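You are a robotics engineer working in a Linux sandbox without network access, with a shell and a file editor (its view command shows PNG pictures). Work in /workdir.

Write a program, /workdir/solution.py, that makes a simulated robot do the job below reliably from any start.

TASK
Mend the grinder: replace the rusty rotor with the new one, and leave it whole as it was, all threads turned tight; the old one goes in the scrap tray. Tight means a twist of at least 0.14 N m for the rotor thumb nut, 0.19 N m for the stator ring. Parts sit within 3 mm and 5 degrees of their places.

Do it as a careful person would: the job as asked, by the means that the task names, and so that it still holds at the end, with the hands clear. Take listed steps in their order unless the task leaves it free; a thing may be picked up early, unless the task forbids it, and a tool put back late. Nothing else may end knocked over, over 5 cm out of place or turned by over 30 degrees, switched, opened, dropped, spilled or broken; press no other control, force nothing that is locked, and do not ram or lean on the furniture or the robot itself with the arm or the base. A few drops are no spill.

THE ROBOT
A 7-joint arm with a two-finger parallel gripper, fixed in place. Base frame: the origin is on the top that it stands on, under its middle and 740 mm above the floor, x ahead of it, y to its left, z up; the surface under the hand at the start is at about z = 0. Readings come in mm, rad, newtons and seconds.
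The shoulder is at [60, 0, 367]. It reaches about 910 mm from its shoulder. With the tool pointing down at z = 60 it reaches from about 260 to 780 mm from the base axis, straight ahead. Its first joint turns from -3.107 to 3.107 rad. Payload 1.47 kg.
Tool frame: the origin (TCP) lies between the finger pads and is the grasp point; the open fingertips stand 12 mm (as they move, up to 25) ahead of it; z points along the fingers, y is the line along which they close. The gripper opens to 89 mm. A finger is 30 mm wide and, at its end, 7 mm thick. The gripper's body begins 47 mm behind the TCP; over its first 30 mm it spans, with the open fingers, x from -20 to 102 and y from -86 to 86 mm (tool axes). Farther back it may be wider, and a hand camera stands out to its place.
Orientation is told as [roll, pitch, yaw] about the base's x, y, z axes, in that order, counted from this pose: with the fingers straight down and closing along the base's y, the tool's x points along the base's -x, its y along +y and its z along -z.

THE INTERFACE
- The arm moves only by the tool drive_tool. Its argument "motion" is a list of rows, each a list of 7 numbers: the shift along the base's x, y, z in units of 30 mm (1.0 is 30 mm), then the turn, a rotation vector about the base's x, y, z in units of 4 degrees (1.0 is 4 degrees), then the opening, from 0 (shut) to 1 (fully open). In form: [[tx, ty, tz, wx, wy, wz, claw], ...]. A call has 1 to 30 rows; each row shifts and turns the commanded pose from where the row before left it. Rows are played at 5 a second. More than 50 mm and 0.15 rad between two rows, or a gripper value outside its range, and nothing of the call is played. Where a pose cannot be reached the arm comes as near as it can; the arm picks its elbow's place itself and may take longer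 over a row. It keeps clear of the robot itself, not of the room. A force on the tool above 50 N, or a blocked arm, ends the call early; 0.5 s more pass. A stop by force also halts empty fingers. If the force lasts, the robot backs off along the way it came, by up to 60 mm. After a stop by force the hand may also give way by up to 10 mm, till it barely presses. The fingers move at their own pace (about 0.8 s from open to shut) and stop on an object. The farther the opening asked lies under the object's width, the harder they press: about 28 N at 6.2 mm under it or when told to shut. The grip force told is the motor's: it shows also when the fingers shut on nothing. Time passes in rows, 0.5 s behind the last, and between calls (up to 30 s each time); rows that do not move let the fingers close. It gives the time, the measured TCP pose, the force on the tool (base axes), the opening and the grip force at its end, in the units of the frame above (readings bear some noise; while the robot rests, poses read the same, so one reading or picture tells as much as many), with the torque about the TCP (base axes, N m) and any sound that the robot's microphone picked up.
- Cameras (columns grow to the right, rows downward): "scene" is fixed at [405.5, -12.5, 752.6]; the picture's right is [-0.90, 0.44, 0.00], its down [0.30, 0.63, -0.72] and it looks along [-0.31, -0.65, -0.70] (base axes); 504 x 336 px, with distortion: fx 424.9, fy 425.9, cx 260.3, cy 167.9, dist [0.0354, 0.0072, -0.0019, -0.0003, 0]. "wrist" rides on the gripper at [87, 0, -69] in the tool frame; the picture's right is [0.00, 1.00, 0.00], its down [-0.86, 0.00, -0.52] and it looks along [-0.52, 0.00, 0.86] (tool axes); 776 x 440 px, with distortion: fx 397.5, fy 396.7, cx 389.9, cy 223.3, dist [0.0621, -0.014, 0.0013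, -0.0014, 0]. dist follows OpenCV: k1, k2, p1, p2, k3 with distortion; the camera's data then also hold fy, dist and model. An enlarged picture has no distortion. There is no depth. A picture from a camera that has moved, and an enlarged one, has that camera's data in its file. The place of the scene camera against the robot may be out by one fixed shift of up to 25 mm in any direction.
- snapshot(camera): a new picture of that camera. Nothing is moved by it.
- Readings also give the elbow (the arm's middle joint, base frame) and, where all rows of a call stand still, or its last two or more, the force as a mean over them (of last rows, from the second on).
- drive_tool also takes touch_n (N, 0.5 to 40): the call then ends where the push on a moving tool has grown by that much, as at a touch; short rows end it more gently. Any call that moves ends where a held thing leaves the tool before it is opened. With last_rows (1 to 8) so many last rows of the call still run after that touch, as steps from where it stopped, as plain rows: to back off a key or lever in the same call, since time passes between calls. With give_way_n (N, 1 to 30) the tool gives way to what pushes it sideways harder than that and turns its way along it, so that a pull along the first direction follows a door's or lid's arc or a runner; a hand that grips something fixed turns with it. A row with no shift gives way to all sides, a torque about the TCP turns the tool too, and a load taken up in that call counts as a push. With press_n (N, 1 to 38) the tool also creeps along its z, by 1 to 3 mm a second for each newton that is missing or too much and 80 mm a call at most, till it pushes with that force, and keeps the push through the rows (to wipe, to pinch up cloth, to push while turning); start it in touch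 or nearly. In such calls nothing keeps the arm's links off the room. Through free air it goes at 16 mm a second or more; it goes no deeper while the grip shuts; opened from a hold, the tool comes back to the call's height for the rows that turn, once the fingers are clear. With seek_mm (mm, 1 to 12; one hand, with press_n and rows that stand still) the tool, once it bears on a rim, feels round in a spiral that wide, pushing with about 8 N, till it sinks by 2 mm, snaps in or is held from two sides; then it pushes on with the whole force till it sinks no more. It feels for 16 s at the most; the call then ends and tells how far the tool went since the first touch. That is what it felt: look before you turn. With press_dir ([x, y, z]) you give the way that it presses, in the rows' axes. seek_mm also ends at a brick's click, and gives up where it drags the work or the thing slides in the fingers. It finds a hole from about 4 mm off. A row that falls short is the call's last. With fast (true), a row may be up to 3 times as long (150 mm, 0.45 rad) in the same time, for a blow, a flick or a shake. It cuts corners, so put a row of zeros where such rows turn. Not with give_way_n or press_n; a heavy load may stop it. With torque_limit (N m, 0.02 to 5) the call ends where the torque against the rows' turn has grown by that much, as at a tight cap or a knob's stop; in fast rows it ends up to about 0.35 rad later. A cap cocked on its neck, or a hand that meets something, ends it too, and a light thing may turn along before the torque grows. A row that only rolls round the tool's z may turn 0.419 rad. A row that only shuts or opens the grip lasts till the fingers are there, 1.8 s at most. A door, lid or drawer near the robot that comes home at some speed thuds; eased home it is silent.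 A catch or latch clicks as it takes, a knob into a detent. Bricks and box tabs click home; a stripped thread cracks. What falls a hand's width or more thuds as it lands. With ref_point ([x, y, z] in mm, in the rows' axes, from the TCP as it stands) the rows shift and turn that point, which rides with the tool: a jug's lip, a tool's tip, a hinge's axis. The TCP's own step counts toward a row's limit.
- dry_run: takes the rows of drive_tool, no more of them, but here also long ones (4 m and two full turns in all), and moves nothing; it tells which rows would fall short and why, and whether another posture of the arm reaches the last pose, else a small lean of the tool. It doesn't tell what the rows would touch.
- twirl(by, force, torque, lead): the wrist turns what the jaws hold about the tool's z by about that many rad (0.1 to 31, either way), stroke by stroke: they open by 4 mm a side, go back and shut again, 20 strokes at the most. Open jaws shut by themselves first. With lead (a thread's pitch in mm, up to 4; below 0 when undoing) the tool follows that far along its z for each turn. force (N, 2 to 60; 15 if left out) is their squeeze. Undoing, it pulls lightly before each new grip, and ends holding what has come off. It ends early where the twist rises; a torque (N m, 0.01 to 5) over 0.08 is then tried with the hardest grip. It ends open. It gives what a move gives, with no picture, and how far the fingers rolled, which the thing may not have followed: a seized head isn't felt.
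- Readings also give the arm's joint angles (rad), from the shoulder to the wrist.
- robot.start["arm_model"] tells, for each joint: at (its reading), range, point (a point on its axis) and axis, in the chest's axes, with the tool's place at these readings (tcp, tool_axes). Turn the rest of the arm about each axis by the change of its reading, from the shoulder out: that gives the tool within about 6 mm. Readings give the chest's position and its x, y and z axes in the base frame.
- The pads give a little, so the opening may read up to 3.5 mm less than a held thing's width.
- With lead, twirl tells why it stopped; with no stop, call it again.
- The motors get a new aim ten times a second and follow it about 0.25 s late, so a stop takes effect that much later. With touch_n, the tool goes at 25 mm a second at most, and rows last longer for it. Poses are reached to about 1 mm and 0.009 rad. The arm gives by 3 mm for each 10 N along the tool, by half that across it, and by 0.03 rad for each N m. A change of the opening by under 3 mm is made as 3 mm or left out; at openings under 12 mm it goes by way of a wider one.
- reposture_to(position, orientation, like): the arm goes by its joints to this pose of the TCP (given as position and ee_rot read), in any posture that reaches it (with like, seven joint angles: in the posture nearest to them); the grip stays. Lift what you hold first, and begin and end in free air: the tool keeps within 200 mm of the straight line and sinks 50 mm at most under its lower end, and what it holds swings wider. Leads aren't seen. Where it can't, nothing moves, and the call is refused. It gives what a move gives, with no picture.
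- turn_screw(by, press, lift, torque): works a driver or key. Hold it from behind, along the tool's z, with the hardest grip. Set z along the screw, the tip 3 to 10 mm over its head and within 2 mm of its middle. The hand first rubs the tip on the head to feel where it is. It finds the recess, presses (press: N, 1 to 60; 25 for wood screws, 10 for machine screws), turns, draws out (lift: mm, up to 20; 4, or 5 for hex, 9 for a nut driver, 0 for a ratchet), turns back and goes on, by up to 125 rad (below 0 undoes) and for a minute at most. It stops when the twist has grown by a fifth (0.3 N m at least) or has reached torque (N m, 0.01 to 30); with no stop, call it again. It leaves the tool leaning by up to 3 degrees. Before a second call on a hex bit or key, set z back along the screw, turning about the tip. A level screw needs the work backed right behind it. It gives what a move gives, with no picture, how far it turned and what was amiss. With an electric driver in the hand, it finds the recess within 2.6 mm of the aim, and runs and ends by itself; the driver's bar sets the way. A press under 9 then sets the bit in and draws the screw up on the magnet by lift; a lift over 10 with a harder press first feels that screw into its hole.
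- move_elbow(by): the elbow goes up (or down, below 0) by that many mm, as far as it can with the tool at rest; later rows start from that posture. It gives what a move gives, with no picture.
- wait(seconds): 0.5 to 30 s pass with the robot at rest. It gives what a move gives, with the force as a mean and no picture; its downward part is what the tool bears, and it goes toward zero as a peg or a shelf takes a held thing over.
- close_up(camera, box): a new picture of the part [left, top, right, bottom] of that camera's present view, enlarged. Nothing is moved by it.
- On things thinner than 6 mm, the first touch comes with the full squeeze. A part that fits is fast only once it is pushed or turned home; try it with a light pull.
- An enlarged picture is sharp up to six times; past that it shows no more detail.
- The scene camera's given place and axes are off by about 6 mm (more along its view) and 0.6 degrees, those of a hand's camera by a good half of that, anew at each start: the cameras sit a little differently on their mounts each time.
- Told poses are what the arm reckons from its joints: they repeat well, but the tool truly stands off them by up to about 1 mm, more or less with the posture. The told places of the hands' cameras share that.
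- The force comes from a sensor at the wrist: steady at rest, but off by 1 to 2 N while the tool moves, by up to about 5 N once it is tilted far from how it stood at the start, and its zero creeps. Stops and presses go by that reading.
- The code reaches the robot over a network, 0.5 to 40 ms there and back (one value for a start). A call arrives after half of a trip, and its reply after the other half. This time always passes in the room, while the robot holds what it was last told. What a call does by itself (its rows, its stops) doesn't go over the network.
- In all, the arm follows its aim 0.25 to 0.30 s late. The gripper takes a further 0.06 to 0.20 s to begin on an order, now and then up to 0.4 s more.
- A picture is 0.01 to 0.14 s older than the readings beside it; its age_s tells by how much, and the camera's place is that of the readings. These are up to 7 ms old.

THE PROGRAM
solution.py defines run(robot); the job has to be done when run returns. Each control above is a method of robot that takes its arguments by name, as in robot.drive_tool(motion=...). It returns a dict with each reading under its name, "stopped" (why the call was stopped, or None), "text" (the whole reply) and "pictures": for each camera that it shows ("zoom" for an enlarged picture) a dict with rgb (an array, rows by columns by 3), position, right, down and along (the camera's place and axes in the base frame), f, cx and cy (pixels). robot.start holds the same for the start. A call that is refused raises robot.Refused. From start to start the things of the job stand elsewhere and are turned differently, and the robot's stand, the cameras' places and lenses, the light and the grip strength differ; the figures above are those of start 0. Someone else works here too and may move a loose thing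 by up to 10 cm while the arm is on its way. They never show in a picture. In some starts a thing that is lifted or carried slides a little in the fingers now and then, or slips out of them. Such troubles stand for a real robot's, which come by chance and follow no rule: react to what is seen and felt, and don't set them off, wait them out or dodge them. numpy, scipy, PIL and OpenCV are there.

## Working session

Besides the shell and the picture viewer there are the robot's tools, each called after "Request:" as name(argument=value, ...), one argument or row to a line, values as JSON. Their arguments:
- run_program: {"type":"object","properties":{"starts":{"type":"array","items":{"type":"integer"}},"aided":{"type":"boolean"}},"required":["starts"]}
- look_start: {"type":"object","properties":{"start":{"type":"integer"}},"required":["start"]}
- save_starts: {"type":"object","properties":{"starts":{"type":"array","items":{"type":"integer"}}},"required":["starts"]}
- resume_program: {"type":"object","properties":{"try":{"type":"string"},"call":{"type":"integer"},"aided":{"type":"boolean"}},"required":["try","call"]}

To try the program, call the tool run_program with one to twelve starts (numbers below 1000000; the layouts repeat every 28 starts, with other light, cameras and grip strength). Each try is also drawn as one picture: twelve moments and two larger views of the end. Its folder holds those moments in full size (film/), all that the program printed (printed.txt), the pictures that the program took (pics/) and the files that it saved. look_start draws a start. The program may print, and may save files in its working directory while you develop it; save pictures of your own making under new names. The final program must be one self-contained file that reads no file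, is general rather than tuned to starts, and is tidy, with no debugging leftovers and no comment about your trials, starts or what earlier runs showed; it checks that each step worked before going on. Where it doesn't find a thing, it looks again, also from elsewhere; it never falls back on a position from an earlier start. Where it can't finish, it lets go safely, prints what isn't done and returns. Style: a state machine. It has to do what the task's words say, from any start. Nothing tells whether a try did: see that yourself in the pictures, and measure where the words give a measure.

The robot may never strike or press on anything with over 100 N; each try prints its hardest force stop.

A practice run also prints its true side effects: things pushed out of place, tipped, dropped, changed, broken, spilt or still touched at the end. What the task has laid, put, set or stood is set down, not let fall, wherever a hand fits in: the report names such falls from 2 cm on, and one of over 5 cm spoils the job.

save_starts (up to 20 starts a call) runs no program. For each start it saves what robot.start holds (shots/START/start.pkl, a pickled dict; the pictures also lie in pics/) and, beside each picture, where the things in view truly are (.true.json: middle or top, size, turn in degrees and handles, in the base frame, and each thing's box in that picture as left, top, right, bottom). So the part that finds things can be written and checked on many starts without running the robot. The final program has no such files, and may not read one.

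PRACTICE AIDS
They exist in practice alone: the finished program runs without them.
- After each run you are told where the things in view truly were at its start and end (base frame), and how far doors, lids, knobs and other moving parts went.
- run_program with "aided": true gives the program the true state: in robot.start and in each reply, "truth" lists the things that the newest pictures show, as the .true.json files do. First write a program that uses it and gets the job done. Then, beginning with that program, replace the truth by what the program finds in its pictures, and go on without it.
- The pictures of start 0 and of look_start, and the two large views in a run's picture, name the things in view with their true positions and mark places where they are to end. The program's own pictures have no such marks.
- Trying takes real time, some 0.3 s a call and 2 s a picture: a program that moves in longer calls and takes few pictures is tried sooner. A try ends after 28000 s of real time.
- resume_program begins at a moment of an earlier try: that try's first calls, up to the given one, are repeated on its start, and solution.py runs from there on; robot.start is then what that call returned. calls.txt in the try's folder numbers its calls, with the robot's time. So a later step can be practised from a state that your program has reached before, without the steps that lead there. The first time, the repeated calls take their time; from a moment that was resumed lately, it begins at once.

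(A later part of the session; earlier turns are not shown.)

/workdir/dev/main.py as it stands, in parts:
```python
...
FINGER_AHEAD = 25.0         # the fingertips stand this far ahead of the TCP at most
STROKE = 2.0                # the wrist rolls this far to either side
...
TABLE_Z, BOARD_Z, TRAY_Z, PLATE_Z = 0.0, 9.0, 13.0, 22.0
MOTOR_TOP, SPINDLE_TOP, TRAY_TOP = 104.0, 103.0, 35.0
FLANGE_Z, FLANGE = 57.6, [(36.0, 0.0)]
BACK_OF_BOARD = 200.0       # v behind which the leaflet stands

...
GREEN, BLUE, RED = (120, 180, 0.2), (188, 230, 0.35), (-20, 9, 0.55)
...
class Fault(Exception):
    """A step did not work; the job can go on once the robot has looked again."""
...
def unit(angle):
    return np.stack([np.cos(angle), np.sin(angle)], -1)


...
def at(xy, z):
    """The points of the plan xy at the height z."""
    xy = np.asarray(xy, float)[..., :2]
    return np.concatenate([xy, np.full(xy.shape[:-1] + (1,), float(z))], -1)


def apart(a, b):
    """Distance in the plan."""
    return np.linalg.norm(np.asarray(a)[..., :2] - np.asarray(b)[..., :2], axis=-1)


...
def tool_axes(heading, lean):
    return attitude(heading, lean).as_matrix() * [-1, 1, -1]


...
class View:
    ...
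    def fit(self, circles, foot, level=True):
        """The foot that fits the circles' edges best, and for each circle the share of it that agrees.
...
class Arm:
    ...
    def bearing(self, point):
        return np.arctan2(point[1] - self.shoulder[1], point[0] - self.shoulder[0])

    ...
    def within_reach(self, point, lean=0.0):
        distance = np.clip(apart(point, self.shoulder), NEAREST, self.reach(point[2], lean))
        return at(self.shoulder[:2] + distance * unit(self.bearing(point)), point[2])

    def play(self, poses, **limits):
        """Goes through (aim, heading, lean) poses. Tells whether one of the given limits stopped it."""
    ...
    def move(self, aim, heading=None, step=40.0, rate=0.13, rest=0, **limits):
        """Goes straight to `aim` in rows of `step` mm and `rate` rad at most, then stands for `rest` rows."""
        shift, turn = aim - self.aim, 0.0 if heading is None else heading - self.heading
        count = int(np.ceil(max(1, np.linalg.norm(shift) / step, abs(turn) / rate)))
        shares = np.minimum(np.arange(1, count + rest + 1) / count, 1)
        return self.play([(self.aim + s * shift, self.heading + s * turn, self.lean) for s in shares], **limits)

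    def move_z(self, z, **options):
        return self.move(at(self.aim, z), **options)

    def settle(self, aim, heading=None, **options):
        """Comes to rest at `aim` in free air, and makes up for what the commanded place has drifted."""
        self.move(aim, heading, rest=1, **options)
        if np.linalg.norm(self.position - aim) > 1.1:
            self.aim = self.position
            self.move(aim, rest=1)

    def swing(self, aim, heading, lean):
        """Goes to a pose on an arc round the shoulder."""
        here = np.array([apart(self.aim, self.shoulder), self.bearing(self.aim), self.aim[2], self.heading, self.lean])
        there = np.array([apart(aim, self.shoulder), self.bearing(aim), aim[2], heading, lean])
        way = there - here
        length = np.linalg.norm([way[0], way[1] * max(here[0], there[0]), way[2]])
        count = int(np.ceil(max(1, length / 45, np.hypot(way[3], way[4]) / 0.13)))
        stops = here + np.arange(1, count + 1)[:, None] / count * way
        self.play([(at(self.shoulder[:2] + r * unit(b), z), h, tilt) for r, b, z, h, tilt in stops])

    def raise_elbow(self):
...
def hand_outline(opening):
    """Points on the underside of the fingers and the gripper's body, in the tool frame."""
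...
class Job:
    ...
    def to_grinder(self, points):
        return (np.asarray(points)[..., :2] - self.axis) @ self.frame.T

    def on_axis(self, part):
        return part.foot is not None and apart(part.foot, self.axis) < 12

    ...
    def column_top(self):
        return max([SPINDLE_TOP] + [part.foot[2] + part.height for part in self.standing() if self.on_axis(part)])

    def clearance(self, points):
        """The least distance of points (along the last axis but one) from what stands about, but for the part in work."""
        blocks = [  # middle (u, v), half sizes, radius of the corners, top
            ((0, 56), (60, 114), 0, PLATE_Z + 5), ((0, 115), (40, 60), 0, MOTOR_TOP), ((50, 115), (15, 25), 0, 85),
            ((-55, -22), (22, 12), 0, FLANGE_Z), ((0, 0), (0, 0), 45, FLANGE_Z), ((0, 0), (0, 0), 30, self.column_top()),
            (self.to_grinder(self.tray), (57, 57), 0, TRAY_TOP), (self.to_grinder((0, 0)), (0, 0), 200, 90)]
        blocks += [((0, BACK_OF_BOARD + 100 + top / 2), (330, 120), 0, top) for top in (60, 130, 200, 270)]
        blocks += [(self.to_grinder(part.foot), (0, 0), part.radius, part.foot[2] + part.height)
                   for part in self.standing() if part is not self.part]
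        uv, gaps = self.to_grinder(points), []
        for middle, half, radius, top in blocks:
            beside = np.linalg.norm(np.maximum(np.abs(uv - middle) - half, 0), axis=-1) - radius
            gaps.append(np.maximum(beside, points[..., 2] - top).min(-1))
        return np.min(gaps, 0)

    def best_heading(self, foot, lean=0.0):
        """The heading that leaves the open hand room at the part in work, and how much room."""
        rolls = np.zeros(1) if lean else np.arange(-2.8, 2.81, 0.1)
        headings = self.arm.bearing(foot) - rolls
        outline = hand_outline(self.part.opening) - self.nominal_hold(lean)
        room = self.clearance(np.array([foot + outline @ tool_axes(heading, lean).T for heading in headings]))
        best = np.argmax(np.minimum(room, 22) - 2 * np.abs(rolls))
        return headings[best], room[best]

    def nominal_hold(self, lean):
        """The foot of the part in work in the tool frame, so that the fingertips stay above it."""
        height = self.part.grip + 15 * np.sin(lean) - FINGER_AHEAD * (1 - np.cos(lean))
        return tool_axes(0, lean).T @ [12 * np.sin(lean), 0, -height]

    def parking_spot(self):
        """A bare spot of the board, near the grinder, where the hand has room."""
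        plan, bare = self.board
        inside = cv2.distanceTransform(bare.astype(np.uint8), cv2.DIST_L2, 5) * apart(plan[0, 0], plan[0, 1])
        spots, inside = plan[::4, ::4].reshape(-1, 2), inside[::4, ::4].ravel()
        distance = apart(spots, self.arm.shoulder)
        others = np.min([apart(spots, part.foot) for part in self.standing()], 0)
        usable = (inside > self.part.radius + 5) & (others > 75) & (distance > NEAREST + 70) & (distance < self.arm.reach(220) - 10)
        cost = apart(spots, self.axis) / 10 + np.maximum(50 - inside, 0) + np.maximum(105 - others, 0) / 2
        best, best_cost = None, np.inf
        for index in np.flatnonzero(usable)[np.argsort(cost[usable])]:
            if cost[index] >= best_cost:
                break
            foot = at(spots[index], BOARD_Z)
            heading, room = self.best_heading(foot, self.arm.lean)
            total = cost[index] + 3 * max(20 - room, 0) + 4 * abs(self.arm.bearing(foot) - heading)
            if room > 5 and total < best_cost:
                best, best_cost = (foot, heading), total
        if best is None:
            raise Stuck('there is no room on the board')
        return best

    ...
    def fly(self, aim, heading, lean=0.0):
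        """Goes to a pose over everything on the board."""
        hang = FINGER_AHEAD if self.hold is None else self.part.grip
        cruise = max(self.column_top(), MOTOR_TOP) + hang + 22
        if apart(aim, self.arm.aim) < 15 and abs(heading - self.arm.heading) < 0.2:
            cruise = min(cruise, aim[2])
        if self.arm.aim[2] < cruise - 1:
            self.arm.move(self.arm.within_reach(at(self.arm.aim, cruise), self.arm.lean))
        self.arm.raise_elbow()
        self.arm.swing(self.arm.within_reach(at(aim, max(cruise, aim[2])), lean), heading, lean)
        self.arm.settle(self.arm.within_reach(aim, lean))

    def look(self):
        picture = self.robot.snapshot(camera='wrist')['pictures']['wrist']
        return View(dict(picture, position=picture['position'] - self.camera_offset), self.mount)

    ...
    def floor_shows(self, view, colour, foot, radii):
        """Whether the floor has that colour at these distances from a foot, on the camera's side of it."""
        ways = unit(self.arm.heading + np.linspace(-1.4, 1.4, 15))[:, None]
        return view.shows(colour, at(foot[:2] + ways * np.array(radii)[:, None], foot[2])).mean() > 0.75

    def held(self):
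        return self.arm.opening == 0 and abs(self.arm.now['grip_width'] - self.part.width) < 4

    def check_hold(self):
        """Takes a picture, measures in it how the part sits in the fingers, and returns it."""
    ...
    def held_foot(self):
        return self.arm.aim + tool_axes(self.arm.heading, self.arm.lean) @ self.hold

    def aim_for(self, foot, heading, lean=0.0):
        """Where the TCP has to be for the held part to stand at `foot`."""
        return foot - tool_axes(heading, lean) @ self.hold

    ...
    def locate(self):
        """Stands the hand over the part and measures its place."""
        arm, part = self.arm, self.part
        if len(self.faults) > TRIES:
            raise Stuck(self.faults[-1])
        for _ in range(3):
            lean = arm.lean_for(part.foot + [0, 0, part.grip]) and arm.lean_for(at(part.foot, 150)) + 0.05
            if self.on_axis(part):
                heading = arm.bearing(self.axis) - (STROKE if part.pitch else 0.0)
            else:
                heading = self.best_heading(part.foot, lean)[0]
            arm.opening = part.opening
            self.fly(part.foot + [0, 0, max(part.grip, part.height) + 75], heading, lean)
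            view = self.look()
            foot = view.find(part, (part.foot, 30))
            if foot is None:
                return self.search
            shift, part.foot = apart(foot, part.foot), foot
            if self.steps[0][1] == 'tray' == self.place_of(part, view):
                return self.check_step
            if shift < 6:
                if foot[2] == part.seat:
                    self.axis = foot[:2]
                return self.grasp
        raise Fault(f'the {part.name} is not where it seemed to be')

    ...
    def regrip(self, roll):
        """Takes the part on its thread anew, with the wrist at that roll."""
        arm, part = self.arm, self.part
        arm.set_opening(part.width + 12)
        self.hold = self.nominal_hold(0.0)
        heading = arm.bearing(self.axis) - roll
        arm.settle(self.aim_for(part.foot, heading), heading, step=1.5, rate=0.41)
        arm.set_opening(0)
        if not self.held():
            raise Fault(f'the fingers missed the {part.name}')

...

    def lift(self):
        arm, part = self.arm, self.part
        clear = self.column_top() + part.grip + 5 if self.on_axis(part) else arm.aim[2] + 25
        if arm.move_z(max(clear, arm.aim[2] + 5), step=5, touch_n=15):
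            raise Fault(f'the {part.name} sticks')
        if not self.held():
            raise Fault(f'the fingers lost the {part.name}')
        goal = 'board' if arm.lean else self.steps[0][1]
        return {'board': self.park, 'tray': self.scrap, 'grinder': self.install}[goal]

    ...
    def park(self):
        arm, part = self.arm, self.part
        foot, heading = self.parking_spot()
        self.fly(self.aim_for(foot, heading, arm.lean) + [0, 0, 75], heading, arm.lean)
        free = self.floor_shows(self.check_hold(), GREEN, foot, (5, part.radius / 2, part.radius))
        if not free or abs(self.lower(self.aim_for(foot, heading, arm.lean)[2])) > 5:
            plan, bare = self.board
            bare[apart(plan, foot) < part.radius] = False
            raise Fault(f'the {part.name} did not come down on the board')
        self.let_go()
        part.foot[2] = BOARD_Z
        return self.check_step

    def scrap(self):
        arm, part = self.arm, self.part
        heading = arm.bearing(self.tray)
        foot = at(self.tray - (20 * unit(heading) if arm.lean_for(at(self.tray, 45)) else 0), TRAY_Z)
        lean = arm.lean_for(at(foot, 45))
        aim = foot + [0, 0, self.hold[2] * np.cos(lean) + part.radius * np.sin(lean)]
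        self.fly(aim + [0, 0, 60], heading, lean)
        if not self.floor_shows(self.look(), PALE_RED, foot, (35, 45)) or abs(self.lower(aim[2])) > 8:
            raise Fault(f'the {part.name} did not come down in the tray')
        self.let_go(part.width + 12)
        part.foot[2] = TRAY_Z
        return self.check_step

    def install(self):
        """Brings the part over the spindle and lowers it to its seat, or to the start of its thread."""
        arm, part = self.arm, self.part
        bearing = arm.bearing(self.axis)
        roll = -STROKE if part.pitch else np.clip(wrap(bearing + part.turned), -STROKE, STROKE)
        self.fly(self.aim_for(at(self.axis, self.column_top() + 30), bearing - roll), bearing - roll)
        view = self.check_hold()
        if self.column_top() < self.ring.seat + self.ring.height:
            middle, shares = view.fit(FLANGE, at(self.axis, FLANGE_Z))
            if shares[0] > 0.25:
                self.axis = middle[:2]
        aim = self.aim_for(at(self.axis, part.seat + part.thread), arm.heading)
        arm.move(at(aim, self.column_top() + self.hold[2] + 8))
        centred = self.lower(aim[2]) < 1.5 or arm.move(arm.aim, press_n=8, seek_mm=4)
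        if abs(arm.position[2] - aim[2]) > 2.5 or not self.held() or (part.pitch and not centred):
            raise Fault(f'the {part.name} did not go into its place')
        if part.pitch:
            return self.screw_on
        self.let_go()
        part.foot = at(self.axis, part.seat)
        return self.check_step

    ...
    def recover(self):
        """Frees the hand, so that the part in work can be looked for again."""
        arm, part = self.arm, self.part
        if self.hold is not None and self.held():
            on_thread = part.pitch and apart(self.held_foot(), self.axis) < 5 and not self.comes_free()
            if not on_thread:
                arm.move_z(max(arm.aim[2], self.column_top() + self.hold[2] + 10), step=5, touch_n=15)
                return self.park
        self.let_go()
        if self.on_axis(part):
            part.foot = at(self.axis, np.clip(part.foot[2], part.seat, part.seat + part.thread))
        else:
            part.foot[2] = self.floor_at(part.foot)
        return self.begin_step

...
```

```bash
cd /workdir && cat build.sh dev/names.py dev/wrap.py ev.sh dev/runs.py dev/x_drops.py; ls runs dev
```

```text
#!/bin/bash
cd /workdir
{ cat dev/main.py; cat dev/names.py; [ -n "$1" ] && cat $1; cat dev/wrap.py; } > solution.py; python3 -c "import ast;ast.parse(open('solution.py').read())"
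STATES='find_grinder calibrate_camera survey look_at_tray locate search grasp unscrew lift park scrap install screw_on tighten check_step finish after_fault recover give_up'
TRACED='find measure find_tray update_axis parking_spot lower check_hold comes_free floor_shows'


# ======== development wrapper (not part of the final program) ========
import traceback as _tb, time as _time
_LOG=open('log.txt','w')
def _p(*a):
    print(*a,file=_LOG); _LOG.flush()
_STD=('t','position','ee_rot','force','ft_torque','grip_width','grip_force','joint angles','elbow',"joints allow a turn about the tool's z of",'chest position','chest axes','mean force')
class _Log:
    def __init__(s,robot): s._r=robot; s.start=robot.start; s.Refused=robot.Refused; s.n=0; s.T={}; s.note(robot.start); s.last=robot.start; s.rel={}
    def note(s,r):
        for t in r.get('truth',[]): s.T[t['name']]=t
    def __getattr__(s,name):
        def f(**kw):
            s.n+=1
            try: r=getattr(s._r,name)(**kw)
            except s.Refused as e:
                _p('#%d REFUSED'%s.n,e); raise
            old=dict(s.T); s.note(r)
            if 'position' in r and name!='snapshot':
                s.last=r
                extra=' | '.join(l for l in r['text'].split('\n') if l.split(':')[0] not in _STD).replace("; the commanded pose now lies on the row's line, as far along as the tool got",'').replace('the force on the tool changed by as much as was asked','touch').replace('; the commanded pose is now the measured one',';M')
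                _p('#%d %s%s t%.0f'%(s.n,name[:2],len(kw.get('motion',[])) or '',r['t']),r['position'],r['ee_rot'],'F',r.get('mean force',r['force']),'Tz',r['ft_torque'][2],'j',np.round(r['joint angles'],1).tolist(),'w',r['grip_width'],round(r['grip_force']),extra)
            else: _p('#%d %s'%(s.n,name),kw.get('camera',''),r['text'][:90] if name=='dry_run' else '')
            for k,t in s.T.items():
                if 'centre' in t and k in old and (t['centre'],t['tilt'])!=(old[k]['centre'],old[k]['tilt']):
                    _p('      ~',k,t['centre'],'tilt',t['tilt'],'yaw',t['yaw'],'rel',np.round(np.array(t['centre'])-s.last['position'],1).tolist())
            return r
        return f
def _fmt(x):
    if isinstance(x,np.ndarray): return str(np.round(x,2).tolist()) if x.size<9 else 'arr'
    if isinstance(x,(tuple,list)): return '('+', '.join(map(_fmt,x))+')'
    if isinstance(x,(float,np.floating)): return '%.2f'%x
    if isinstance(x,Part): return x.name
    return getattr(x,'__name__',None) or (str(x) if isinstance(x,(str,int,bool,np.bool_,type(None),Exception)) else '.')
_EV=[]
def _trace(cls,name,enter=False):
    f=getattr(cls,name)
    def g(self,*a,**k):
        if enter: _p('== %s [%s]'%(name,self.steps[0][0].name if self.steps else ''),*map(_fmt,a))
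        if name in('after_fault','search','give_up'): _EV.append('%s#%d:%s'%(self.steps[0][0].name if self.steps else '',self.robot.n,str(a[0])[:45] if a else name))
        r=f(self,*a,**k)
        if not enter: _p('   .',name,*map(_fmt,a),'->',_fmt(r),_fmt(self.axis) if name=='update_axis' else _fmt(self.hold) if name=='check_hold' else '')
        return r
    g.__name__=name; setattr(cls,name,g)
for _n in STATES.split():
    if hasattr(Job,_n): _trace(Job,_n,True)
for _n in TRACED.split():
    for _c in (Job,View):
        if hasattr(_c,_n) and not (_c is Job and _n in STATES.split()): _trace(_c,_n)
_settle=Arm.settle
def _s(self,aim,*a,**k):
    n=self.robot.n; _settle(self,aim,*a,**k); _p('   . settle',self.robot.n-n,_fmt(self.position-aim))
Arm.settle=_s
def run(robot):
    robot=_Log(robot); job=Job(robot)
    try:
        if 'PRE' in globals(): PRE(job)
        job.run()
    except Exception:
        _p(_tb.format_exc()); print(_tb.format_exc()[-300:])
    _p('MOUNT',job.mount.tolist()); _p('OFFSET',job.camera_offset.tolist()); _p('EVENTS',_EV)
    print('t %.0f'%robot.last['t'],'; '.join(_EV)[:300])
#!/bin/bash
# ev.sh run from to
awk -v a=$2 -v b=$3 '/^#[0-9]+ /{n=substr($1,2)+0} n>=a&&n<=b' runs/$1/log.txt | sed -E 's/ j \[[^]]*\]//; s/\] \[[-0-9.]+, [-0-9.]+, ([-0-9.]+)\] F/] \1 F/' | cut -c1-${4:-170}
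import re,glob,json,sys,numpy as np,cv2
def load(path):
    d=json.load(open(path.replace('.png','.json'))); d['rgb']=cv2.imread(path)[:,:,::-1].copy(); return d
def shots(run):
    """(call, state, part, file, tcp, ee_rot) per snapshot, and the mount"""
    fs=[f for f in sorted(glob.glob(f'{run}/pics/*.png'),key=lambda f:int(f.split('/')[-1].split('_')[0])) if not f.split('/')[-1].startswith('000_')]
    out=[]; st=pt=None; mount=np.zeros(6); pose=None
    for l in open(f'{run}/log.txt'):
        m=re.match(r'== (\w+) \[(.*?)\]',l)
        if m: st,pt=m.groups()
        m=re.match(r'#\d+ \w+ t\d+ (\[.*?\]) (\[.*?\])',l)
        if m: pose=[np.array(json.loads(g)) for g in m.groups()]
        m=re.match(r'#(\d+) snapshot',l)
        if m and len(out)<len(fs): out.append((int(m.group(1)),st,pt,fs[len(out)],*(pose or [None,None])))
        if l.startswith('MOUNT'): mount=np.array(json.loads(l[6:]))
    return out,mount

# practice experiment: how do parts land when they slip at different heights
def PRE(job):
    NM={'hopper lid':'hopper lid','hopper':'grinder hopper','stator ring':'stator ring','thumb nut':'rotor thumb nut','rusty rotor':'rusty rotor','new rotor':'new rotor'}
    job.steps=job.steps[:4]+[(p,'board') for _ in range(6) for p in (job.nut,job.hopper,job.ring,job.lid,job.new_rotor)]
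    park,give,n=job.park,job.after_fault,[0]
    state=dict(h=0)
    def wander():
        arm,part=job.arm,job.part
        if len(job.steps)<=30 and len(job.faults)<3:
            n[0]+=1; h=state['h']=(120,40)[n[0]%2]
            foot,heading=job.parking_spot()
            a=job.aim_for(foot,heading,arm.lean)+[0,0,h]
            job.fly(a,heading,arm.lean)
            for k in range(3):
                arm.play([(a+[8*np.sin(t),8*np.cos(t)-8,0],heading+0.25*np.sin(t),arm.lean) for t in np.arange(1,31)*np.pi/7.5])
            state['h']=0
        return park()
    job.park=wander
    def fault(f):
        if 'left the tool' in str(f) or 'lost' in str(f):
            job.robot.wait(seconds=1.5); job.look(); t=job.robot.T[NM[job.part.name]]
            print('|',job.part.name,'z%.0f'%(job.arm.position[2]-job.part.grip-9),'tilt',t['tilt'],'cz',t['centre'][2],'d%.0f'%apart(t['centre'],job.arm.position),end=' ')
            if t['tilt']>20:
                p=job.part; job.hold=None; job.arm.set_opening(88); p.foot=at(t['centre'],9)
                for roll in (0,1.5,-1.5):
                    job.fly(at(p.foot,130),job.arm.bearing(p.foot)-roll); job.look()
                job.steps=[s for s in job.steps if s[0] is not p]; job.faults.clear()
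                return job.begin_step
        return give(f)
    job.after_fault=fault
dev:
arm1.py
lay.py
lib0.py
log.py
main.py
main_v1.py
mount1.npy
mount10.npy
mount12.npy
mount2.npy
mount3.npy
mount4.npy
mount6.npy
names.py
runs.py
t1.py
t2.py
t3.py
t4.py
t5.py
t6.py
t7.py
t8.py
t9.py
t_aim.py
t_band.py
t_bias.py
t_floor.py
t_hold.py
t_share.py
t_slides.py
t_slip.py
t_turns.py
vis0.py
vis1.py
wrap.py
x_drops.py

runs:
003_start0
004_start0
005_start0
006_start0
007_start0
008_start0
009_start0
010_start0
011_start0
012_start0
013_start0
014_start1
014_start10
014_start11
014_start12
014_start2
014_start3
014_start4
014_start5
014_start6
014_start7
014_start8
014_start9
015_start0
015_start12
015_start4
016_start0
017_start0
018_start12
019_start0
019_start1
019_start12
019_start13
019_start17
019_start22
019_start4
019_start8
020_start0
021_start10
021_start11
021_start17
021_start2
021_start3
021_start4
021_start5
021_start6
021_start7
021_start9
022_start1
022_start11
022_start7
```

```bash
cd /workdir && cp dev/main.py dev/main_v2.py && python3 - <<'EOF'
import re
s=open('dev/main.py').read()
def rep(a,b):
    global s
    assert s.count(a)==1,(s.count(a),a)
    s=s.replace(a,b)
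rep('''    def swing(self, aim, heading, lean):
        """Goes to a pose on an arc round the shoulder."""
''','''    def arc(self, aim, heading, lean, step):
        """The poses from the present one to the given one, on an arc round the shoulder."""
''')
rep('''        count = int(np.ceil(max(1, length / 45, np.hypot(way[3], way[4]) / 0.13)))
        stops = here + np.arange(1, count + 1)[:, None] / count * way
        self.play([(at(self.shoulder[:2] + r * unit(b), z), h, tilt) for r, b, z, h, tilt in stops])
''','''        count = int(np.ceil(max(1, length / step, np.hypot(way[3], way[4]) / 0.13)))
        stops = np.linspace(here, there, count + 1)
        return [(at(self.shoulder[:2] + r * unit(b), z), h, tilt) for r, b, z, h, tilt in stops]

    def swing(self, aim, heading, lean):
        self.play(self.arc(aim, heading, lean, 45)[1:])
''')
rep('''    def clearance(self, points):
        """The least distance of points (along the last axis but one) from what stands about, but for the part in work."""
''','''    def gaps(self, points):
        """How far points are beside and above each of the things that stand about, but for the part in work."""
''')
rep('''        uv, gaps = self.to_grinder(points), []
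        for middle, half, radius, top in blocks:
            beside = np.linalg.norm(np.maximum(np.abs(uv - middle) - half, 0), axis=-1) - radius
            gaps.append(np.maximum(beside, points[..., 2] - top).min(-1))
        return np.min(gaps, 0)

    def best_heading(self, foot, lean=0.0):
        """The heading that leaves the open hand room at the part in work, and how much room."""
''','''        uv = self.to_grinder(points)
        beside = [np.linalg.norm(np.maximum(np.abs(uv - middle) - half, 0), axis=-1) - radius
                  for middle, half, radius, _ in blocks]
        return np.array(beside), np.array([points[..., 2] - top for *_, top in blocks])

    def clearance(self, outlines):
        """For each outline, its least distance from the things that stand about."""
        return np.maximum(*self.gaps(outlines)).min((0, 2))

    def best_heading(self, foot, wanted, lean):
        """A heading near the wanted one that leaves the open hand room at the part in work, and how much room."""
''')
rep('''np.minimum(room, 22) - 2 * np.abs(rolls))''','''np.minimum(room, 22) - 4 * np.abs(headings - wanted))''')
rep('''            heading, room = self.best_heading(foot, self.arm.lean)
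            total = cost[index] + 3 * max(20 - room, 0) + 4 * abs(self.arm.bearing(foot) - heading)
''','''            heading, room = self.best_heading(foot, self.arm.heading, self.arm.lean)
            total = cost[index] + 3 * max(20 - room, 0) + 15 * abs(self.arm.heading - heading)
''')
rep('''        """Goes to a pose over everything on the board."""
        hang = FINGER_AHEAD if self.hold is None else self.part.grip
        cruise = max(self.column_top(), MOTOR_TOP) + hang + 22
''','''        """Takes the empty hand to a pose, over everything on the board."""
        cruise = max(self.column_top(), MOTOR_TOP) + FINGER_AHEAD + 22
''')
rep('''    def look(self):
''','''    def carry(self, aim, heading, lean=0.0):
        """Takes the held part to above that pose, as low as the things on the way allow."""
        arm, part = self.arm, self.part
        poses = arm.arc(at(aim, arm.aim[2]), heading, lean, 22)
        rim = self.hold + at(part.radius * unit(np.arange(12) * np.pi / 6), 0)
        outline = np.vstack([hand_outline(part.width), rim])
        points = np.array([at(place, 0) + outline @ tool_axes(*turn).T for place, *turn in poses])
        beside, above = self.gaps(points)
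        least = np.maximum(np.where(beside < 15, 13 - above, 0).max(0), BOARD_Z + 28 - points[..., 2]).max(1)
        least = np.minimum(np.maximum.accumulate(least), np.maximum.accumulate(least[::-1])[::-1])
        way, z = [], arm.aim[2]
        for start, end, level in zip(poses, poses[1:], np.maximum(least[:-1], least[1:])):
            if abs(level - z) > 10:
                way += [(at(start[0], s), *start[1:]) for s in np.linspace(z, level, int(abs(level - z) / 40) + 2)]
                way += way[-1:] * (level > z).item()
            way.append((at(end[0], z := level), *end[1:]))
        arm.play([(arm.within_reach(place, tilt), h, tilt) for place, h, tilt in way + way[-1:]])

    def look(self):
''')
rep('''                heading = self.best_heading(part.foot, lean)[0]
''','''                heading = self.best_heading(part.foot, arm.bearing(self.axis) + (STROKE if part.pitch else 0.0), lean)[0]
''')
rep('''        self.hold = self.nominal_hold(0.0)
        heading = arm.bearing(self.axis) - roll
        arm.settle''','''        self.hold = self.nominal_hold(0.0)
        heading = arm.bearing(self.axis) - roll
        arm.settle''')
rep('''    def lift(self):
        arm, part = self.arm, self.part
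        clear = self.column_top() + part.grip + 5 if self.on_axis(part) else arm.aim[2] + 25
        if arm.move_z(max(clear, arm.aim[2] + 5), step=5, touch_n=15):
            raise Fault(f'the {part.name} sticks')
        if not self.held():
            raise Fault(f'the fingers lost the {part.name}')
        goal = 'board' if arm.lean else self.steps[0][1]
''','''    def draw_up(self):
        """Raises the held part gently off what it stands on."""
        arm, part = self.arm, self.part
        clear = self.column_top() + self.hold[2] + 8 if apart(self.held_foot(), self.axis) < 25 else 0
        if arm.move_z(max(clear, arm.aim[2] + 8), step=5, touch_n=15):
            raise Fault(f'the {part.name} sticks')
        if not self.held():
            raise Fault(f'the fingers lost the {part.name}')

    def lift(self):
        self.draw_up()
        goal = 'board' if self.arm.lean else self.steps[0][1]
''')
rep('''        self.fly(self.aim_for(foot, heading, arm.lean) + [0, 0, 75], heading, arm.lean)
        free = self.floor_shows(self.check_hold(), GREEN, foot, (5, part.radius / 2, part.radius))
''','''        self.carry(self.aim_for(foot, heading, arm.lean), heading, arm.lean)
        free = self.floor_shows(self.check_hold(), GREEN, foot, part.radius + np.array([-2, 2]))
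''')
rep('''        self.fly(aim + [0, 0, 60], heading, lean)
''','''        self.carry(aim, heading, lean)
''')
rep('''        self.fly(self.aim_for(at(self.axis, self.column_top() + 30), bearing - roll), bearing - roll)
        view = self.check_hold()
        if self.column_top() < self.ring.seat + self.ring.height:
            middle, shares = view.fit(FLANGE, at(self.axis, FLANGE_Z))
            if shares[0] > 0.25:
                self.axis = middle[:2]
        aim = self.aim_for(at(self.axis, part.seat + part.thread), arm.heading)
        arm.move(at(aim, self.column_top() + self.hold[2] + 8))
''','''        self.carry(self.aim_for(at(self.axis, part.seat), bearing - roll), bearing - roll)
        self.check_hold()
        aim = self.aim_for(at(self.axis, part.seat + part.thread), arm.heading)
        arm.settle(at(aim, self.column_top() + self.hold[2] + 6))
''')
rep('''                arm.move_z(max(arm.aim[2], self.column_top() + self.hold[2] + 10), step=5, touch_n=15)
''','''                self.draw_up()
''')
rep('''FLANGE_Z, FLANGE = 57.6, [(36.0, 0.0)]
''','''FLANGE_TOP = 58.0
''')
s=s.replace('FLANGE_Z','FLANGE_TOP')
open('dev/main.py','w').write(s)
EOF
grep -n "raise_elbow" dev/main.py; for r in 021_start2 021_start5; do grep -n "^#[0-9]* mo" runs/$r/log.txt | cut -c1-200; done; ./ev.sh 021_start2 40 75 200 | grep -E "^#|^=="  | head -5; grep -E "^#(5[0-9]|6[0-9]|7[0-9]) dr" runs/021_start2/log.txt | sed -E 's/ F .* j / j /' | cut -c1-130
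```

```text
368:    def raise_elbow(self):
515:        self.arm.raise_elbow()
274:#153 mo t231 [281.4, -475.0, 156.0] [-0.002, -0.003, -2.274] F [0.7, 0.3, -0.7] Tz -0.01 j [-1.5, 0.5, 0.4, 2.0, -0.3, 0.7, -1.8] w 23.7 28 out of reach, approached as far as the arm can: row 1
401:#214 mo t311 [225.8, -272.0, 153.7] [0.002, -0.002, 0.225] F [0.4, 0.8, -2.3] Tz -0.02 j [-1.6, -0.2, 0.6, 2.8, 0.2, 0.5, 1.7] w 39.2 27 out of reach, approached as far as the arm can: row 1
447:#235 mo t340 [161.0, -676.5, 152.8] [0.002, -0.002, 2.218] F [0.4, 0.2, -1.4] Tz -0.02 j [-1.6, 1.0, 0.3, 1.1, -0.3, 1.1, -0.4] w 23.7 28 out of reach, approached as far as the arm can: row 1
592:#329 mo t502 [282.0, -475.5, 154.8] [0.002, 0.0, -2.281] F [1.1, -0.2, -0.8] Tz -0.01 j [-1.6, 0.5, 0.5, 2.0, -0.3, 0.7, -1.8] w 23.3 28 out of reach, approached as far as the arm can: row 1
24:#21 mo t20 [382.6, -421.4, 225.1] [0.0, 0.002, -1.656] F [0.3, 0.1, 0.0] Tz 0.0 j [-1.5, 0.4, 0.7, 1.9, -0.3, 0.9, -2.2] w 88.9 0 out of reach, approached as far as the arm can: row 1
31:#25 mo t25 [413.3, -255.6, 299.4] [0.003, 0.002, 3.113] F [0.2, 0.0, 0.0] Tz -0.01 j [-1.3, -0.1, 0.7, 2.2, 0.1, 1.0, -0.7] w 88.9 0 out of reach, approached as far as the arm can: row 1
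178:#98 mo t132 [379.4, -424.9, 168.1] [-0.002, -0.002, -2.068] F [0.1, -0.1, -3.1] Tz 0.0 j [-1.3, 0.4, 0.4, 2.0, -0.2, 0.8, -1.8] w 57.7 28 out of reach, approached as far as the arm can: row 1
275:#157 mo t229 [381.7, -424.8, 155.2] [0.0, 0.0, -2.063] F [0.1, -0.2, -0.8] Tz 0.0 j [-1.4, 0.5, 0.5, 2.0, -0.3, 0.8, -1.8] w 23.7 27 out of reach, approached as far as the arm can: row 1
#40 dr10 t45 [304.5, -595.4, 45.6] 1.864 F [0.1, -0.3, 0.0] Tz 0.01 w 18.1 28 stopped in row 7: touch
#41 dr1 t47 [304.4, -595.4, 45.6] 1.864 F [0.13, -0.21, -0.21] Tz 0.01 w 41.4 0 
#42 dr3 t48 [304.6, -594.9, 90.1] 1.866 F [-0.1, 0.0, -0.2] Tz -0.02 w 41.4 0 
== check_step [hopper lid]
#43 dr2 t49 [304.5, -594.9, 120.4] 1.864 F [0.0, -0.1, -0.3] Tz -0.01 w 41.4 0 
#50 dr8 t56 [280.6, -476.2, 158.2] [0.002, 0.0, 2.009] j [-1.1, 0.4, -0.1, 2.0, 0.0, 0.7, -0.0] w 79.5 0 
#51 dr1 t58 [280.6, -476.1, 158.2] [0.002, 0.0, 2.009] j [-1.1, 0.4, -0.1, 2.0, 0.0, 0.7, -0.0] w 57.7 28 
#53 dr3 t60 [280.7, -475.7, 173.3] [0.002, 0.0, 2.009] j [-1.1, 0.4, -0.1, 2.0, 0.0, 0.7, -0.0] w 57.7 28 
#54 dr1 t60 [280.2, -475.1, 190.3] [0.002, -0.002, 2.009] j [-1.1, 0.4, -0.1, 2.0, 0.0, 0.8, -0.0] w 57.7 27 
#55 dr4 t63 [193.0, -581.9, 190.2] [-0.004, 0.004, 1.702] j [-1.2, 0.6, -0.1, 1.7, 0.1, 0.9, 0.0] w 57.7 28 
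#56 dr3 t65 [192.9, -582.1, 133.9] [0.0, 0.0, 1.704] j [-1.2, 0.7, -0.1, 1.7, 0.1, 0.8, 0.0] w 57.7 27 
#58 dr12 t68 [193.0, -582.0, 66.1] [0.0, 0.0, 1.704] j [-1.2, 0.8, -0.1, 1.7, 0.1, 0.7, 0.0] w 57.7 28 
#59 dr10 t70 [193.1, -581.8, 58.1] [0.0, 0.0, 1.704] j [-1.2, 0.8, -0.1, 1.7, 0.1, 0.7, 0.0] w 57.7 28 stopped in row 9: touch
#60 dr1 t72 [193.1, -581.9, 58.1] [0.0, 0.0, 1.704] j [-1.2, 0.8, -0.1, 1.7, 0.1, 0.7, 0.0] w 79.9 0 
#61 dr3 t73 [193.2, -580.9, 102.8] [0.0, -0.002, 1.704] j [-1.2, 0.7, -0.1, 1.7, 0.1, 0.7, 0.0] w 79.9 0 
#62 dr2 t74 [193.1, -581.8, 133.7] [0.0, 0.0, 1.704] j [-1.2, 0.7, -0.2, 1.7, 0.1, 0.8, 0.0] w 79.9 0 
#64 dr1 t74 [193.0, -580.9, 165.5] [0.0, 0.0, 1.704] j [-1.2, 0.6, -0.2, 1.7, 0.1, 0.9, 0.0] w 75.8 0 
#65 dr14 t78 [280.8, -475.4, 194.4] [0.0, -0.003, 0.007] j [-0.7, 0.4, -0.5, 2.0, 0.3, 0.8, 1.8] w 75.8 0 
#66 dr2 t79 [280.8, -475.6, 194.3] [0.0, -0.003, 0.009] j [-0.7, 0.4, -0.5, 2.0, 0.3, 0.8, 1.8] w 75.8 0 
#68 dr1 t80 [280.3, -475.8, 156.7] [0.0, -0.003, 0.007] j [-0.7, 0.5, -0.4, 2.0, 0.3, 0.7, 1.8] w 75.8 0 
#69 dr11 t83 [280.5, -475.6, 99.1] [0.0, -0.003, 0.009] j [-0.8, 0.6, -0.4, 2.0, 0.4, 0.6, 1.7] w 75.8 0 
#70 dr1 t85 [280.6, -475.2, 99.3] [0.001, -0.003, 0.009] j [-0.8, 0.6, -0.4, 2.0, 0.4, 0.6, 1.7] w 58.1 28 
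#72 dr10 t88 [280.4, -475.1, 100.2] [0.004, -0.002, -2.267] j [-1.5, 0.6, 0.4, 2.0, -0.4, 0.6, -1.7] w 58.1 28 
#73 dr1 t89 [279.2, -476.4, 99.5] [0.0, -0.002, -2.272] j [-1.5, 0.6, 0.4, 2.0, -0.4, 0.6, -1.7] w 68.8 0 
#74 dr10 t91 [280.0, -475.3, 100.1] [-0.002, -0.002, 0.007] j [-0.8, 0.6, -0.4, 2.0, 0.4, 0.6, 1.7] w 68.8 0 
#75 dr1 t93 [280.1, -475.2, 100.0] [0.0, 0.0, 0.009] j [-0.8, 0.6, -0.4, 2.0, 0.4, 0.6, 1.7] w 57.0 28 
#76 dr10 t96 [280.6, -475.1, 100.8] [0.003, -0.001, -2.274] j [-1.5, 0.6, 0.4, 2.0, -0.4, 0.6, -1.7] w 57.0 28 
#77 dr1 t96 [279.8, -475.5, 101.1] [0.003, -0.002, -2.272] j [-1.5, 0.6, 0.4, 2.0, -0.4, 0.6, -1.7] w 69.6 0 
#78 dr10 t99 [279.6, -475.5, 101.3] [0.003, 0.0, 0.011] j [-0.8, 0.6, -0.4, 2.0, 0.4, 0.6, 1.7] w 69.6 0 
#79 dr1 t101 [279.7, -475.4, 101.3] [0.005, 0.0, 0.011] j [-0.8, 0.6, -0.4, 2.0, 0.4, 0.6, 1.7] w 57.4 28 
```

```bash
cd /workdir && python3 - <<'EOF'
import re,glob,json
for f in sorted(glob.glob('runs/02[01]_*/log.txt')):
    js=[json.loads(m) for m in re.findall(r' j (\[.*?\])',open(f).read())]
    print(f,'max j3',max(abs(j[2]) for j in js),'j7',max(abs(j[6]) for j in js))
EOF
./build.sh; grep -n "def carry" -A22 dev/main.py | tail -12
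```

```text
runs/021_start10/log.txt max j3 0.8 j7 2.7
runs/021_start11/log.txt max j3 0.9 j7 2.3
runs/021_start17/log.txt max j3 1.1 j7 2.5
runs/021_start2/log.txt max j3 0.8 j7 2.6
runs/021_start3/log.txt max j3 0.9 j7 2.5
runs/021_start4/log.txt max j3 0.7 j7 2.4
runs/021_start5/log.txt max j3 1.0 j7 2.5
runs/021_start6/log.txt max j3 0.8 j7 2.4
runs/021_start7/log.txt max j3 1.0 j7 2.5
runs/021_start9/log.txt max j3 1.3 j7 2.6
530-        for start, end, level in zip(poses, poses[1:], np.maximum(least[:-1], least[1:])):
531-            if abs(level - z) > 10:
532-                way += [(at(start[0], s), *start[1:]) for s in np.linspace(z, level, int(abs(level - z) / 40) + 2)]
533-                way += way[-1:] * (level > z).item()
534-            way.append((at(end[0], z := level), *end[1:]))
535-        arm.play([(arm.within_reach(place, tilt), h, tilt) for place, h, tilt in way + way[-1:]])
536-
537-    def look(self):
538-        picture = self.robot.snapshot(camera='wrist')['pictures']['wrist']
539-        return View(dict(picture, position=picture['position'] - self.camera_offset), self.mount)
540-
541-    def look_from(self, aim, roll=0.0):
```

Request:
run_program(
  starts=[14,1,7,11],
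  aided=true,
)

```text
start 14: the program ran to its end; ended at 512 s after 338 calls; force stops 0; side effects: none; picture: runs/023_start14/film.png
truly, at the start (base frame, mm): new rotor middle [284.0, -269.0, 21.0], turned 65.0 degrees; grinder hopper middle [380.0, -425.0, 134.0], turned 90.0 degrees; hopper lid middle [380.0, -425.0, 165.0], turned 90.0 degrees; stator ring middle [380.0, -425.0, 89.0], turned 90.0 degrees; scrap top [355.0, -695.0, 13.0], turned 90.0 degrees; colloid grinder middle [323.0, -432.0, 56.0], turned 90.0 degrees; grinder kit board middle [335.0, -425.0, 5.0], turned 90.0 degrees
truly, at the end (base frame, mm): grinder hopper middle [380.0, -424.0, 134.0], turned 90.0 degrees; hopper lid middle [379.0, -424.0, 165.0], turned 90.0 degrees; stator ring middle [380.0, -425.0, 89.0], turned 161.0 degrees; rusty rotor middle [348.0, -678.0, 25.0], turned 75.0 degrees; scrap top [355.0, -695.0, 13.0], turned 90.0 degrees; colloid grinder middle [323.0, -432.0, 56.0], turned 90.0 degrees; grinder kit board middle [335.0, -425.0, 5.0], turned 90.0 degrees; scrap tray middle [355.0, -695.0, 22.0], turned 90.0 degrees; grinder leaflet middle [43.0, -506.0, 133.0], turned 87.0 degrees
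The grinder is whole and tight with its new rotor; the rusty one lies in the scrap tray.
t 512

start 1: the program ran to its end; ended at 520 s after 343 calls; force stops 0; side effects: none; picture: runs/023_start1/film.png
truly, at the start (base frame, mm): new rotor middle [328.0, -419.0, 21.0], turned 126.0 degrees; grinder hopper middle [330.0, -525.0, 134.0], turned 90.0 degrees; hopper lid middle [330.0, -525.0, 165.0], turned 90.0 degrees; stator ring middle [330.0, -525.0, 89.0], turned 90.0 degrees; scrap top [305.0, -795.0, 13.0], turned 90.0 degrees; colloid grinder middle [273.0, -532.0, 56.0], turned 90.0 degrees; grinder leaflet middle [5.0, -473.0, 133.0], turned 95.0 degrees; grinder kit board middle [285.0, -525.0, 5.0], turned 90.0 degrees
truly, at the end (base frame, mm): grinder hopper middle [330.0, -525.0, 134.0], turned 91.0 degrees; hopper lid middle [330.0, -525.0, 165.0], turned 90.0 degrees; stator ring middle [330.0, -525.0, 89.0], turned 160.0 degrees; rusty rotor middle [304.0, -782.0, 25.0], turned 80.0 degrees; scrap top [305.0, -795.0, 13.0], turned 90.0 degrees; colloid grinder middle [273.0, -532.0, 56.0], turned 90.0 degrees; grinder kit board middle [285.0, -525.0, 5.0], turned 90.0 degrees; grinder leaflet middle [5.0, -473.0, 133.0], turned 95.0 degrees; scrap tray middle [305.0, -795.0, 22.0], turned 90.0 degrees
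The grinder is whole and tight with its new rotor; the rusty one lies in the scrap tray.
t 520

start 7: the program ran to its end; ended at 523 s after 351 calls; force stops 0; side effects: none; picture: runs/023_start7/film.png
truly, at the start (base frame, mm): new rotor middle [193.0, -355.0, 21.0], turned 124.0 degrees; grinder hopper middle [230.0, -525.0, 134.0], turned 90.0 degrees; hopper lid middle [230.0, -525.0, 165.0], turned 90.0 degrees; stator ring middle [230.0, -525.0, 89.0], turned 90.0 degrees; scrap top [205.0, -795.0, 13.0], turned 90.0 degrees; grinder leaflet middle [-104.0, -598.0, 133.0], turned 91.0 degrees
truly, at the end (base frame, mm): grinder hopper middle [230.0, -524.0, 134.0], turned 90.0 degrees; hopper lid middle [230.0, -524.0, 165.0], turned 90.0 degrees; stator ring middle [230.0, -524.0, 89.0], turned 161.0 degrees; rusty rotor middle [205.0, -783.0, 25.0], turned 86.0 degrees; scrap top [205.0, -795.0, 13.0], turned 90.0 degrees; colloid grinder middle [173.0, -531.0, 56.0], turned 90.0 degrees; grinder kit board middle [185.0, -525.0, 5.0], turned 90.0 degrees; grinder leaflet middle [-104.0, -598.0, 133.0], turned 91.0 degrees; scrap tray middle [205.0, -795.0, 22.0], turned 90.0 degrees
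The grinder is whole and tight with its new rotor; the rusty one lies in the scrap tray.
t 523 rusty rotor#170:stopped in row 8: the held thing left the too

start 11: the program ran to its end; ended at 535 s after 356 calls; force stops 0; side effects: none; picture: runs/023_start11/film.png
truly, at the start (base frame, mm): new rotor middle [270.0, -344.0, 21.0], turned -84.0 degrees; grinder hopper middle [180.0, -525.0, 134.0], turned 90.0 degrees; hopper lid middle [180.0, -525.0, 165.0], turned 90.0 degrees; stator ring middle [180.0, -525.0, 89.0], turned 90.0 degrees; scrap top [155.0, -795.0, 13.0], turned 90.0 degrees; colloid grinder middle [123.0, -532.0, 56.0], turned 90.0 degrees
truly, at the end (base frame, mm): grinder hopper middle [181.0, -525.0, 134.0], turned 90.0 degrees; hopper lid middle [181.0, -525.0, 165.0], turned 90.0 degrees; stator ring middle [180.0, -525.0, 89.0], turned 122.0 degrees; rusty rotor middle [153.0, -775.0, 25.0], turned 82.0 degrees; scrap top [155.0, -795.0, 13.0], turned 90.0 degrees; colloid grinder middle [123.0, -532.0, 56.0], turned 90.0 degrees; grinder kit board middle [135.0, -525.0, 5.0], turned 90.0 degrees; grinder leaflet middle [-153.0, -505.0, 133.0], turned 98.0 degrees; scrap tray middle [155.0, -795.0, 22.0], turned 90.0 degrees
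The grinder is whole and tight with its new rotor; the rusty one lies in the scrap tray.
t 535 stator ring#268:stopped in row 10: the held thing left the to
```

```bash
cd /workdir && cat dev/t_aim.py | head -30; python3 dev/t_aim.py 'runs/023_*'; ./ev.sh 023_start7 166 180; ./ev.sh 023_start11 264 276
```

```text
import re,glob,json,sys,numpy as np,collections
NM={'hopper lid':'hopper lid','hopper':'grinder hopper','stator ring':'stator ring','thumb nut':'rotor thumb nut','rusty rotor':'rusty rotor','new rotor':'new rotor'}
D=collections.defaultdict(list)
for f in sorted(glob.glob(sys.argv[1]+'/log.txt')):
    st=None; T={}; axis=None; k=None; held=[]
    for l in open(f):
        m=re.match(r'== (\w+) \[(.*?)\]',l)
        if m: st,pt=m.groups(); k=None
        m=re.match(r'\s+~ (.*?) (\[.*?\]) tilt',l)
        if m:
            T[m.group(1)]=np.array(json.loads(m.group(2)))
            if st=='unscrew' and m.group(1)==NM[pt]: held.append(T[m.group(1)][:2])
        m=re.search(r'check_hold -> \. (\[.*\])',l)
        if m:
            if st=='install': hold=json.loads(m.group(1)); k=0
            else: hold0=json.loads(m.group(1))
        m=re.match(r'#(\d+) dr\d+ t\d+ (\[.*?\]) (\[.*?\])',l)
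        if m and k is not None:
            k+=1
            if k==2:
                h=rot[2]-np.pi; e=T[NM[pt]][:2]-np.mean(held,0)
                D[pt].append([e@[np.cos(h),np.sin(h)],e@[np.sin(h),-np.cos(h)],hold[0],hold0[0],hold[2]-hold0[2]])
        if m: rot=json.loads(m.group(3))
for p,a in D.items():
    a=np.array(a); print(p,len(a),'ex %.2f±%.2f ey %.2f±%.2f hold %.2f±%.2f'%(a[:,0].mean(),a[:,0].std(),a[:,1].mean(),a[:,1].std(),a[:,2].mean(),a[:,2].std()),'| ex with hold 0: %.2f±%.2f'%((a[:,0]+a[:,2]).mean(),(a[:,0]+a[:,2]).std()),'max',np.hypot(a[:,0],a[:,1]).max().round(1),'dz',a[:,4].std().round(2))
new rotor 4 ex 0.70±0.33 ey 0.37±0.55 hold -0.12±0.48 | ex with hold 0: 0.58±0.55 max 1.3 dz 0.3
thumb nut 4 ex 0.07±0.58 ey -0.21±0.56 hold 0.11±0.57 | ex with hold 0: 0.18±0.77 max 1.0 dz 0.26
stator ring 4 ex -0.31±0.20 ey -0.62±0.56 hold 0.69±0.34 | ex with hold 0: 0.38±0.21 max 1.6 dz 0.41
hopper 4 ex -0.01±0.88 ey -0.42±0.29 hold -0.57±0.55 | ex with hold 0: -0.58±0.49 max 1.3 dz 0.12
hopper lid 4 ex -1.09±0.80 ey -0.01±0.63 hold 0.17±0.13 | ex with hold 0: -0.92±0.93 max 2.2 dz 0.55
#166 dr2 t243 [230.0, -523.2, 130.3] 1.883 F [0.0, -0.1, 0.3] Tz 0.0 w 58.1 0 
#167 dr7 t246 [230.7, -523.1, 97.5] 1.883 F [0.4, -0.2, 0.1] Tz -0.01 w 58.1 0 
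#168 dr1 t248 [229.9, -522.9, 97.5] 1.882 F [-1.37, -0.25, 0.57] Tz -0.01 w 38.7 28 
#169 snapshot wrist 
   . measure ((15.92, 24.40), (5.27, 24.40)) [229.9, -522.9, 69.5] -> [230.04, -524.01, 69.28] 
   . check_hold -> . [1.1, 0.0, 28.22]
== lift [rusty rotor]
#170 dr9 t250 [231.1, -523.5, 134.9] 1.883 F [0.3, -0.1, 0.1] Tz 0.0 w 0.0 23 stopped in row 8: the held thing left the tool;M
      ~ rusty rotor [230.0, -525.0, 81.0] tilt 0 yaw 96.0 rel [-1.1, -1.5, -53.9]
== after_fault [rusty rotor] stopped in row 8: the held thing left the tool; the commanded pose is now the measured one
== recover [rusty rotor]
#171 dr1 t252 [230.6, -524.2, 135.0] 1.883 F [0.1, 0.1, 0.1] Tz -0.02 w 58.1 0 
#172 dr3 t253 [230.5, -524.2, 179.4] 1.883 F [-0.2, -0.4, 0.0] Tz -0.01 w 58.1 0 
== look_at_tray [rusty rotor]
#173 dr7 t255 [203.4, -794.1, 250.5] 1.756 F [0.4, 1.0, 0.6] Tz -0.04 w 58.1 0 
#174 dr2 t256 [203.3, -793.9, 250.3] 1.756 F [0.61, 0.8, 0.69] Tz -0.06 w 58.1 0 
#175 dr2 t257 [204.0, -793.1, 249.5] 1.756 F [0.6, 0.7, 0.5] Tz -0.06 w 58.1 0 
   . settle 2 [-0.17, 0.07, -0.5]
#176 snapshot wrist 
   . find_tray . -> [205.59, -793.8] 
== locate [rusty rotor]
#177 dr7 t260 [229.6, -524.4, 172.0] 1.881 F [0.2, -0.4, 0.3] Tz -0.01 w 58.1 0 
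#178 dr2 t261 [230.2, -523.7, 172.0] 1.881 F [0.2, -0.35, 0.33] Tz -0.01 w 58.1 0 
   . settle 1 [0.54, 0.18, 0.0]
#179 snapshot wrist 
   . find rusty rotor ([229.66, -523.88, 69.0], 30) -> [229.4, -523.85, 69.0] 
== grasp [rusty rotor]
#180 dr2 t262 [230.0, -523.5, 130.0] 1.881 F [0.2, -0.4, 0.4] Tz -0.01 w 58.1 0 
#264 dr11 t410 [155.7, -388.7, 49.7] -2.463 F [0.4, -0.1, -0.2] Tz 0.01 w 76.4 0 
#265 dr1 t412 [155.5, -388.2, 49.5] -2.464 F [-0.54, 1.08, 0.64] Tz 0.01 w 58.1 28 
      ~ stator ring [157.0, -388.0, 39.0] tilt 0 yaw 158.0 rel [1.5, 0.2, -10.5]
#266 snapshot wrist 
   . measure ((24.75, 60), (24.90, 48.30), (29, 41.50), (29, 21.40), (28, 15)) [155.45, -388.14, 9.5] -> [156.2, -387.39, 8.87] 
   . check_hold -> . [1.06, -0.0, 40.63]
== lift [stator ring]
#267 dr2 t413 [156.2, -388.6, 56.4] -2.464 F [0.5, 0.2, -3.5] Tz -0.01 w 58.1 27 
      ~ stator ring [157.0, -389.0, 46.0] tilt 0 yaw 158.0 rel [0.8, -0.4, -10.4]
== install [stator ring]
#268 dr21 t416 [162.9, -427.7, 105.8] -2.471 F [0.4, -0.2, 0.0] Tz 0.01 w 1.1 2 stopped in row 10: the held thing left the tool;M
      ~ stator ring [165.0, -413.0, 39.0] tilt 0 yaw 157.0 rel [2.1, 14.7, -66.8]
== after_fault [stator ring] stopped in row 10: the held thing left the tool; the commanded pose is now the measured one
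== recover [stator ring]
#269 dr1 t417 [162.9, -427.5, 105.5] -2.47 F [0.6, -0.1, -0.2] Tz 0.02 w 76.0 0 
#270 dr3 t418 [162.5, -427.2, 150.9] -2.471 F [0.3, 0.0, -0.2] Tz 0.01 w 76.0 0 
== locate [stator ring]
#271 dr1 t419 [163.7, -427.8, 154.0] -2.471 F [0.4, -0.1, -0.3] Tz 0.01 w 76.0 0 
#272 mo t420 [163.7, -427.9, 154.0] -2.47 F [0.5, -0.2, -0.5] Tz 0.01 w 76.0 0 out of reach, approached as far as the arm can: row 1
#273 dr7 t422 [163.7, -427.0, 154.2] -1.669 F [0.4, -0.2, -0.3] Tz 0.01 w 76.0 0 
#274 dr2 t423 [164.3, -426.2, 143.9] -1.672 F [0.3, -0.2, -0.2] Tz 0.01 w 76.0 0 
   . settle 1 [0.57, 0.84, -0.1]
#275 snapshot wrist 
   . find stator ring ([163.73, -427.04, 9.0], 30) -> [165.08, -412.3, 9.0] 
#276 mo t424 [163.4, -427.0, 144.1] -1.672 F [0.4, -0.1, -0.2] Tz 0.01 w 76.0 0 out of reach, approached as far as the arm can: row 1
```

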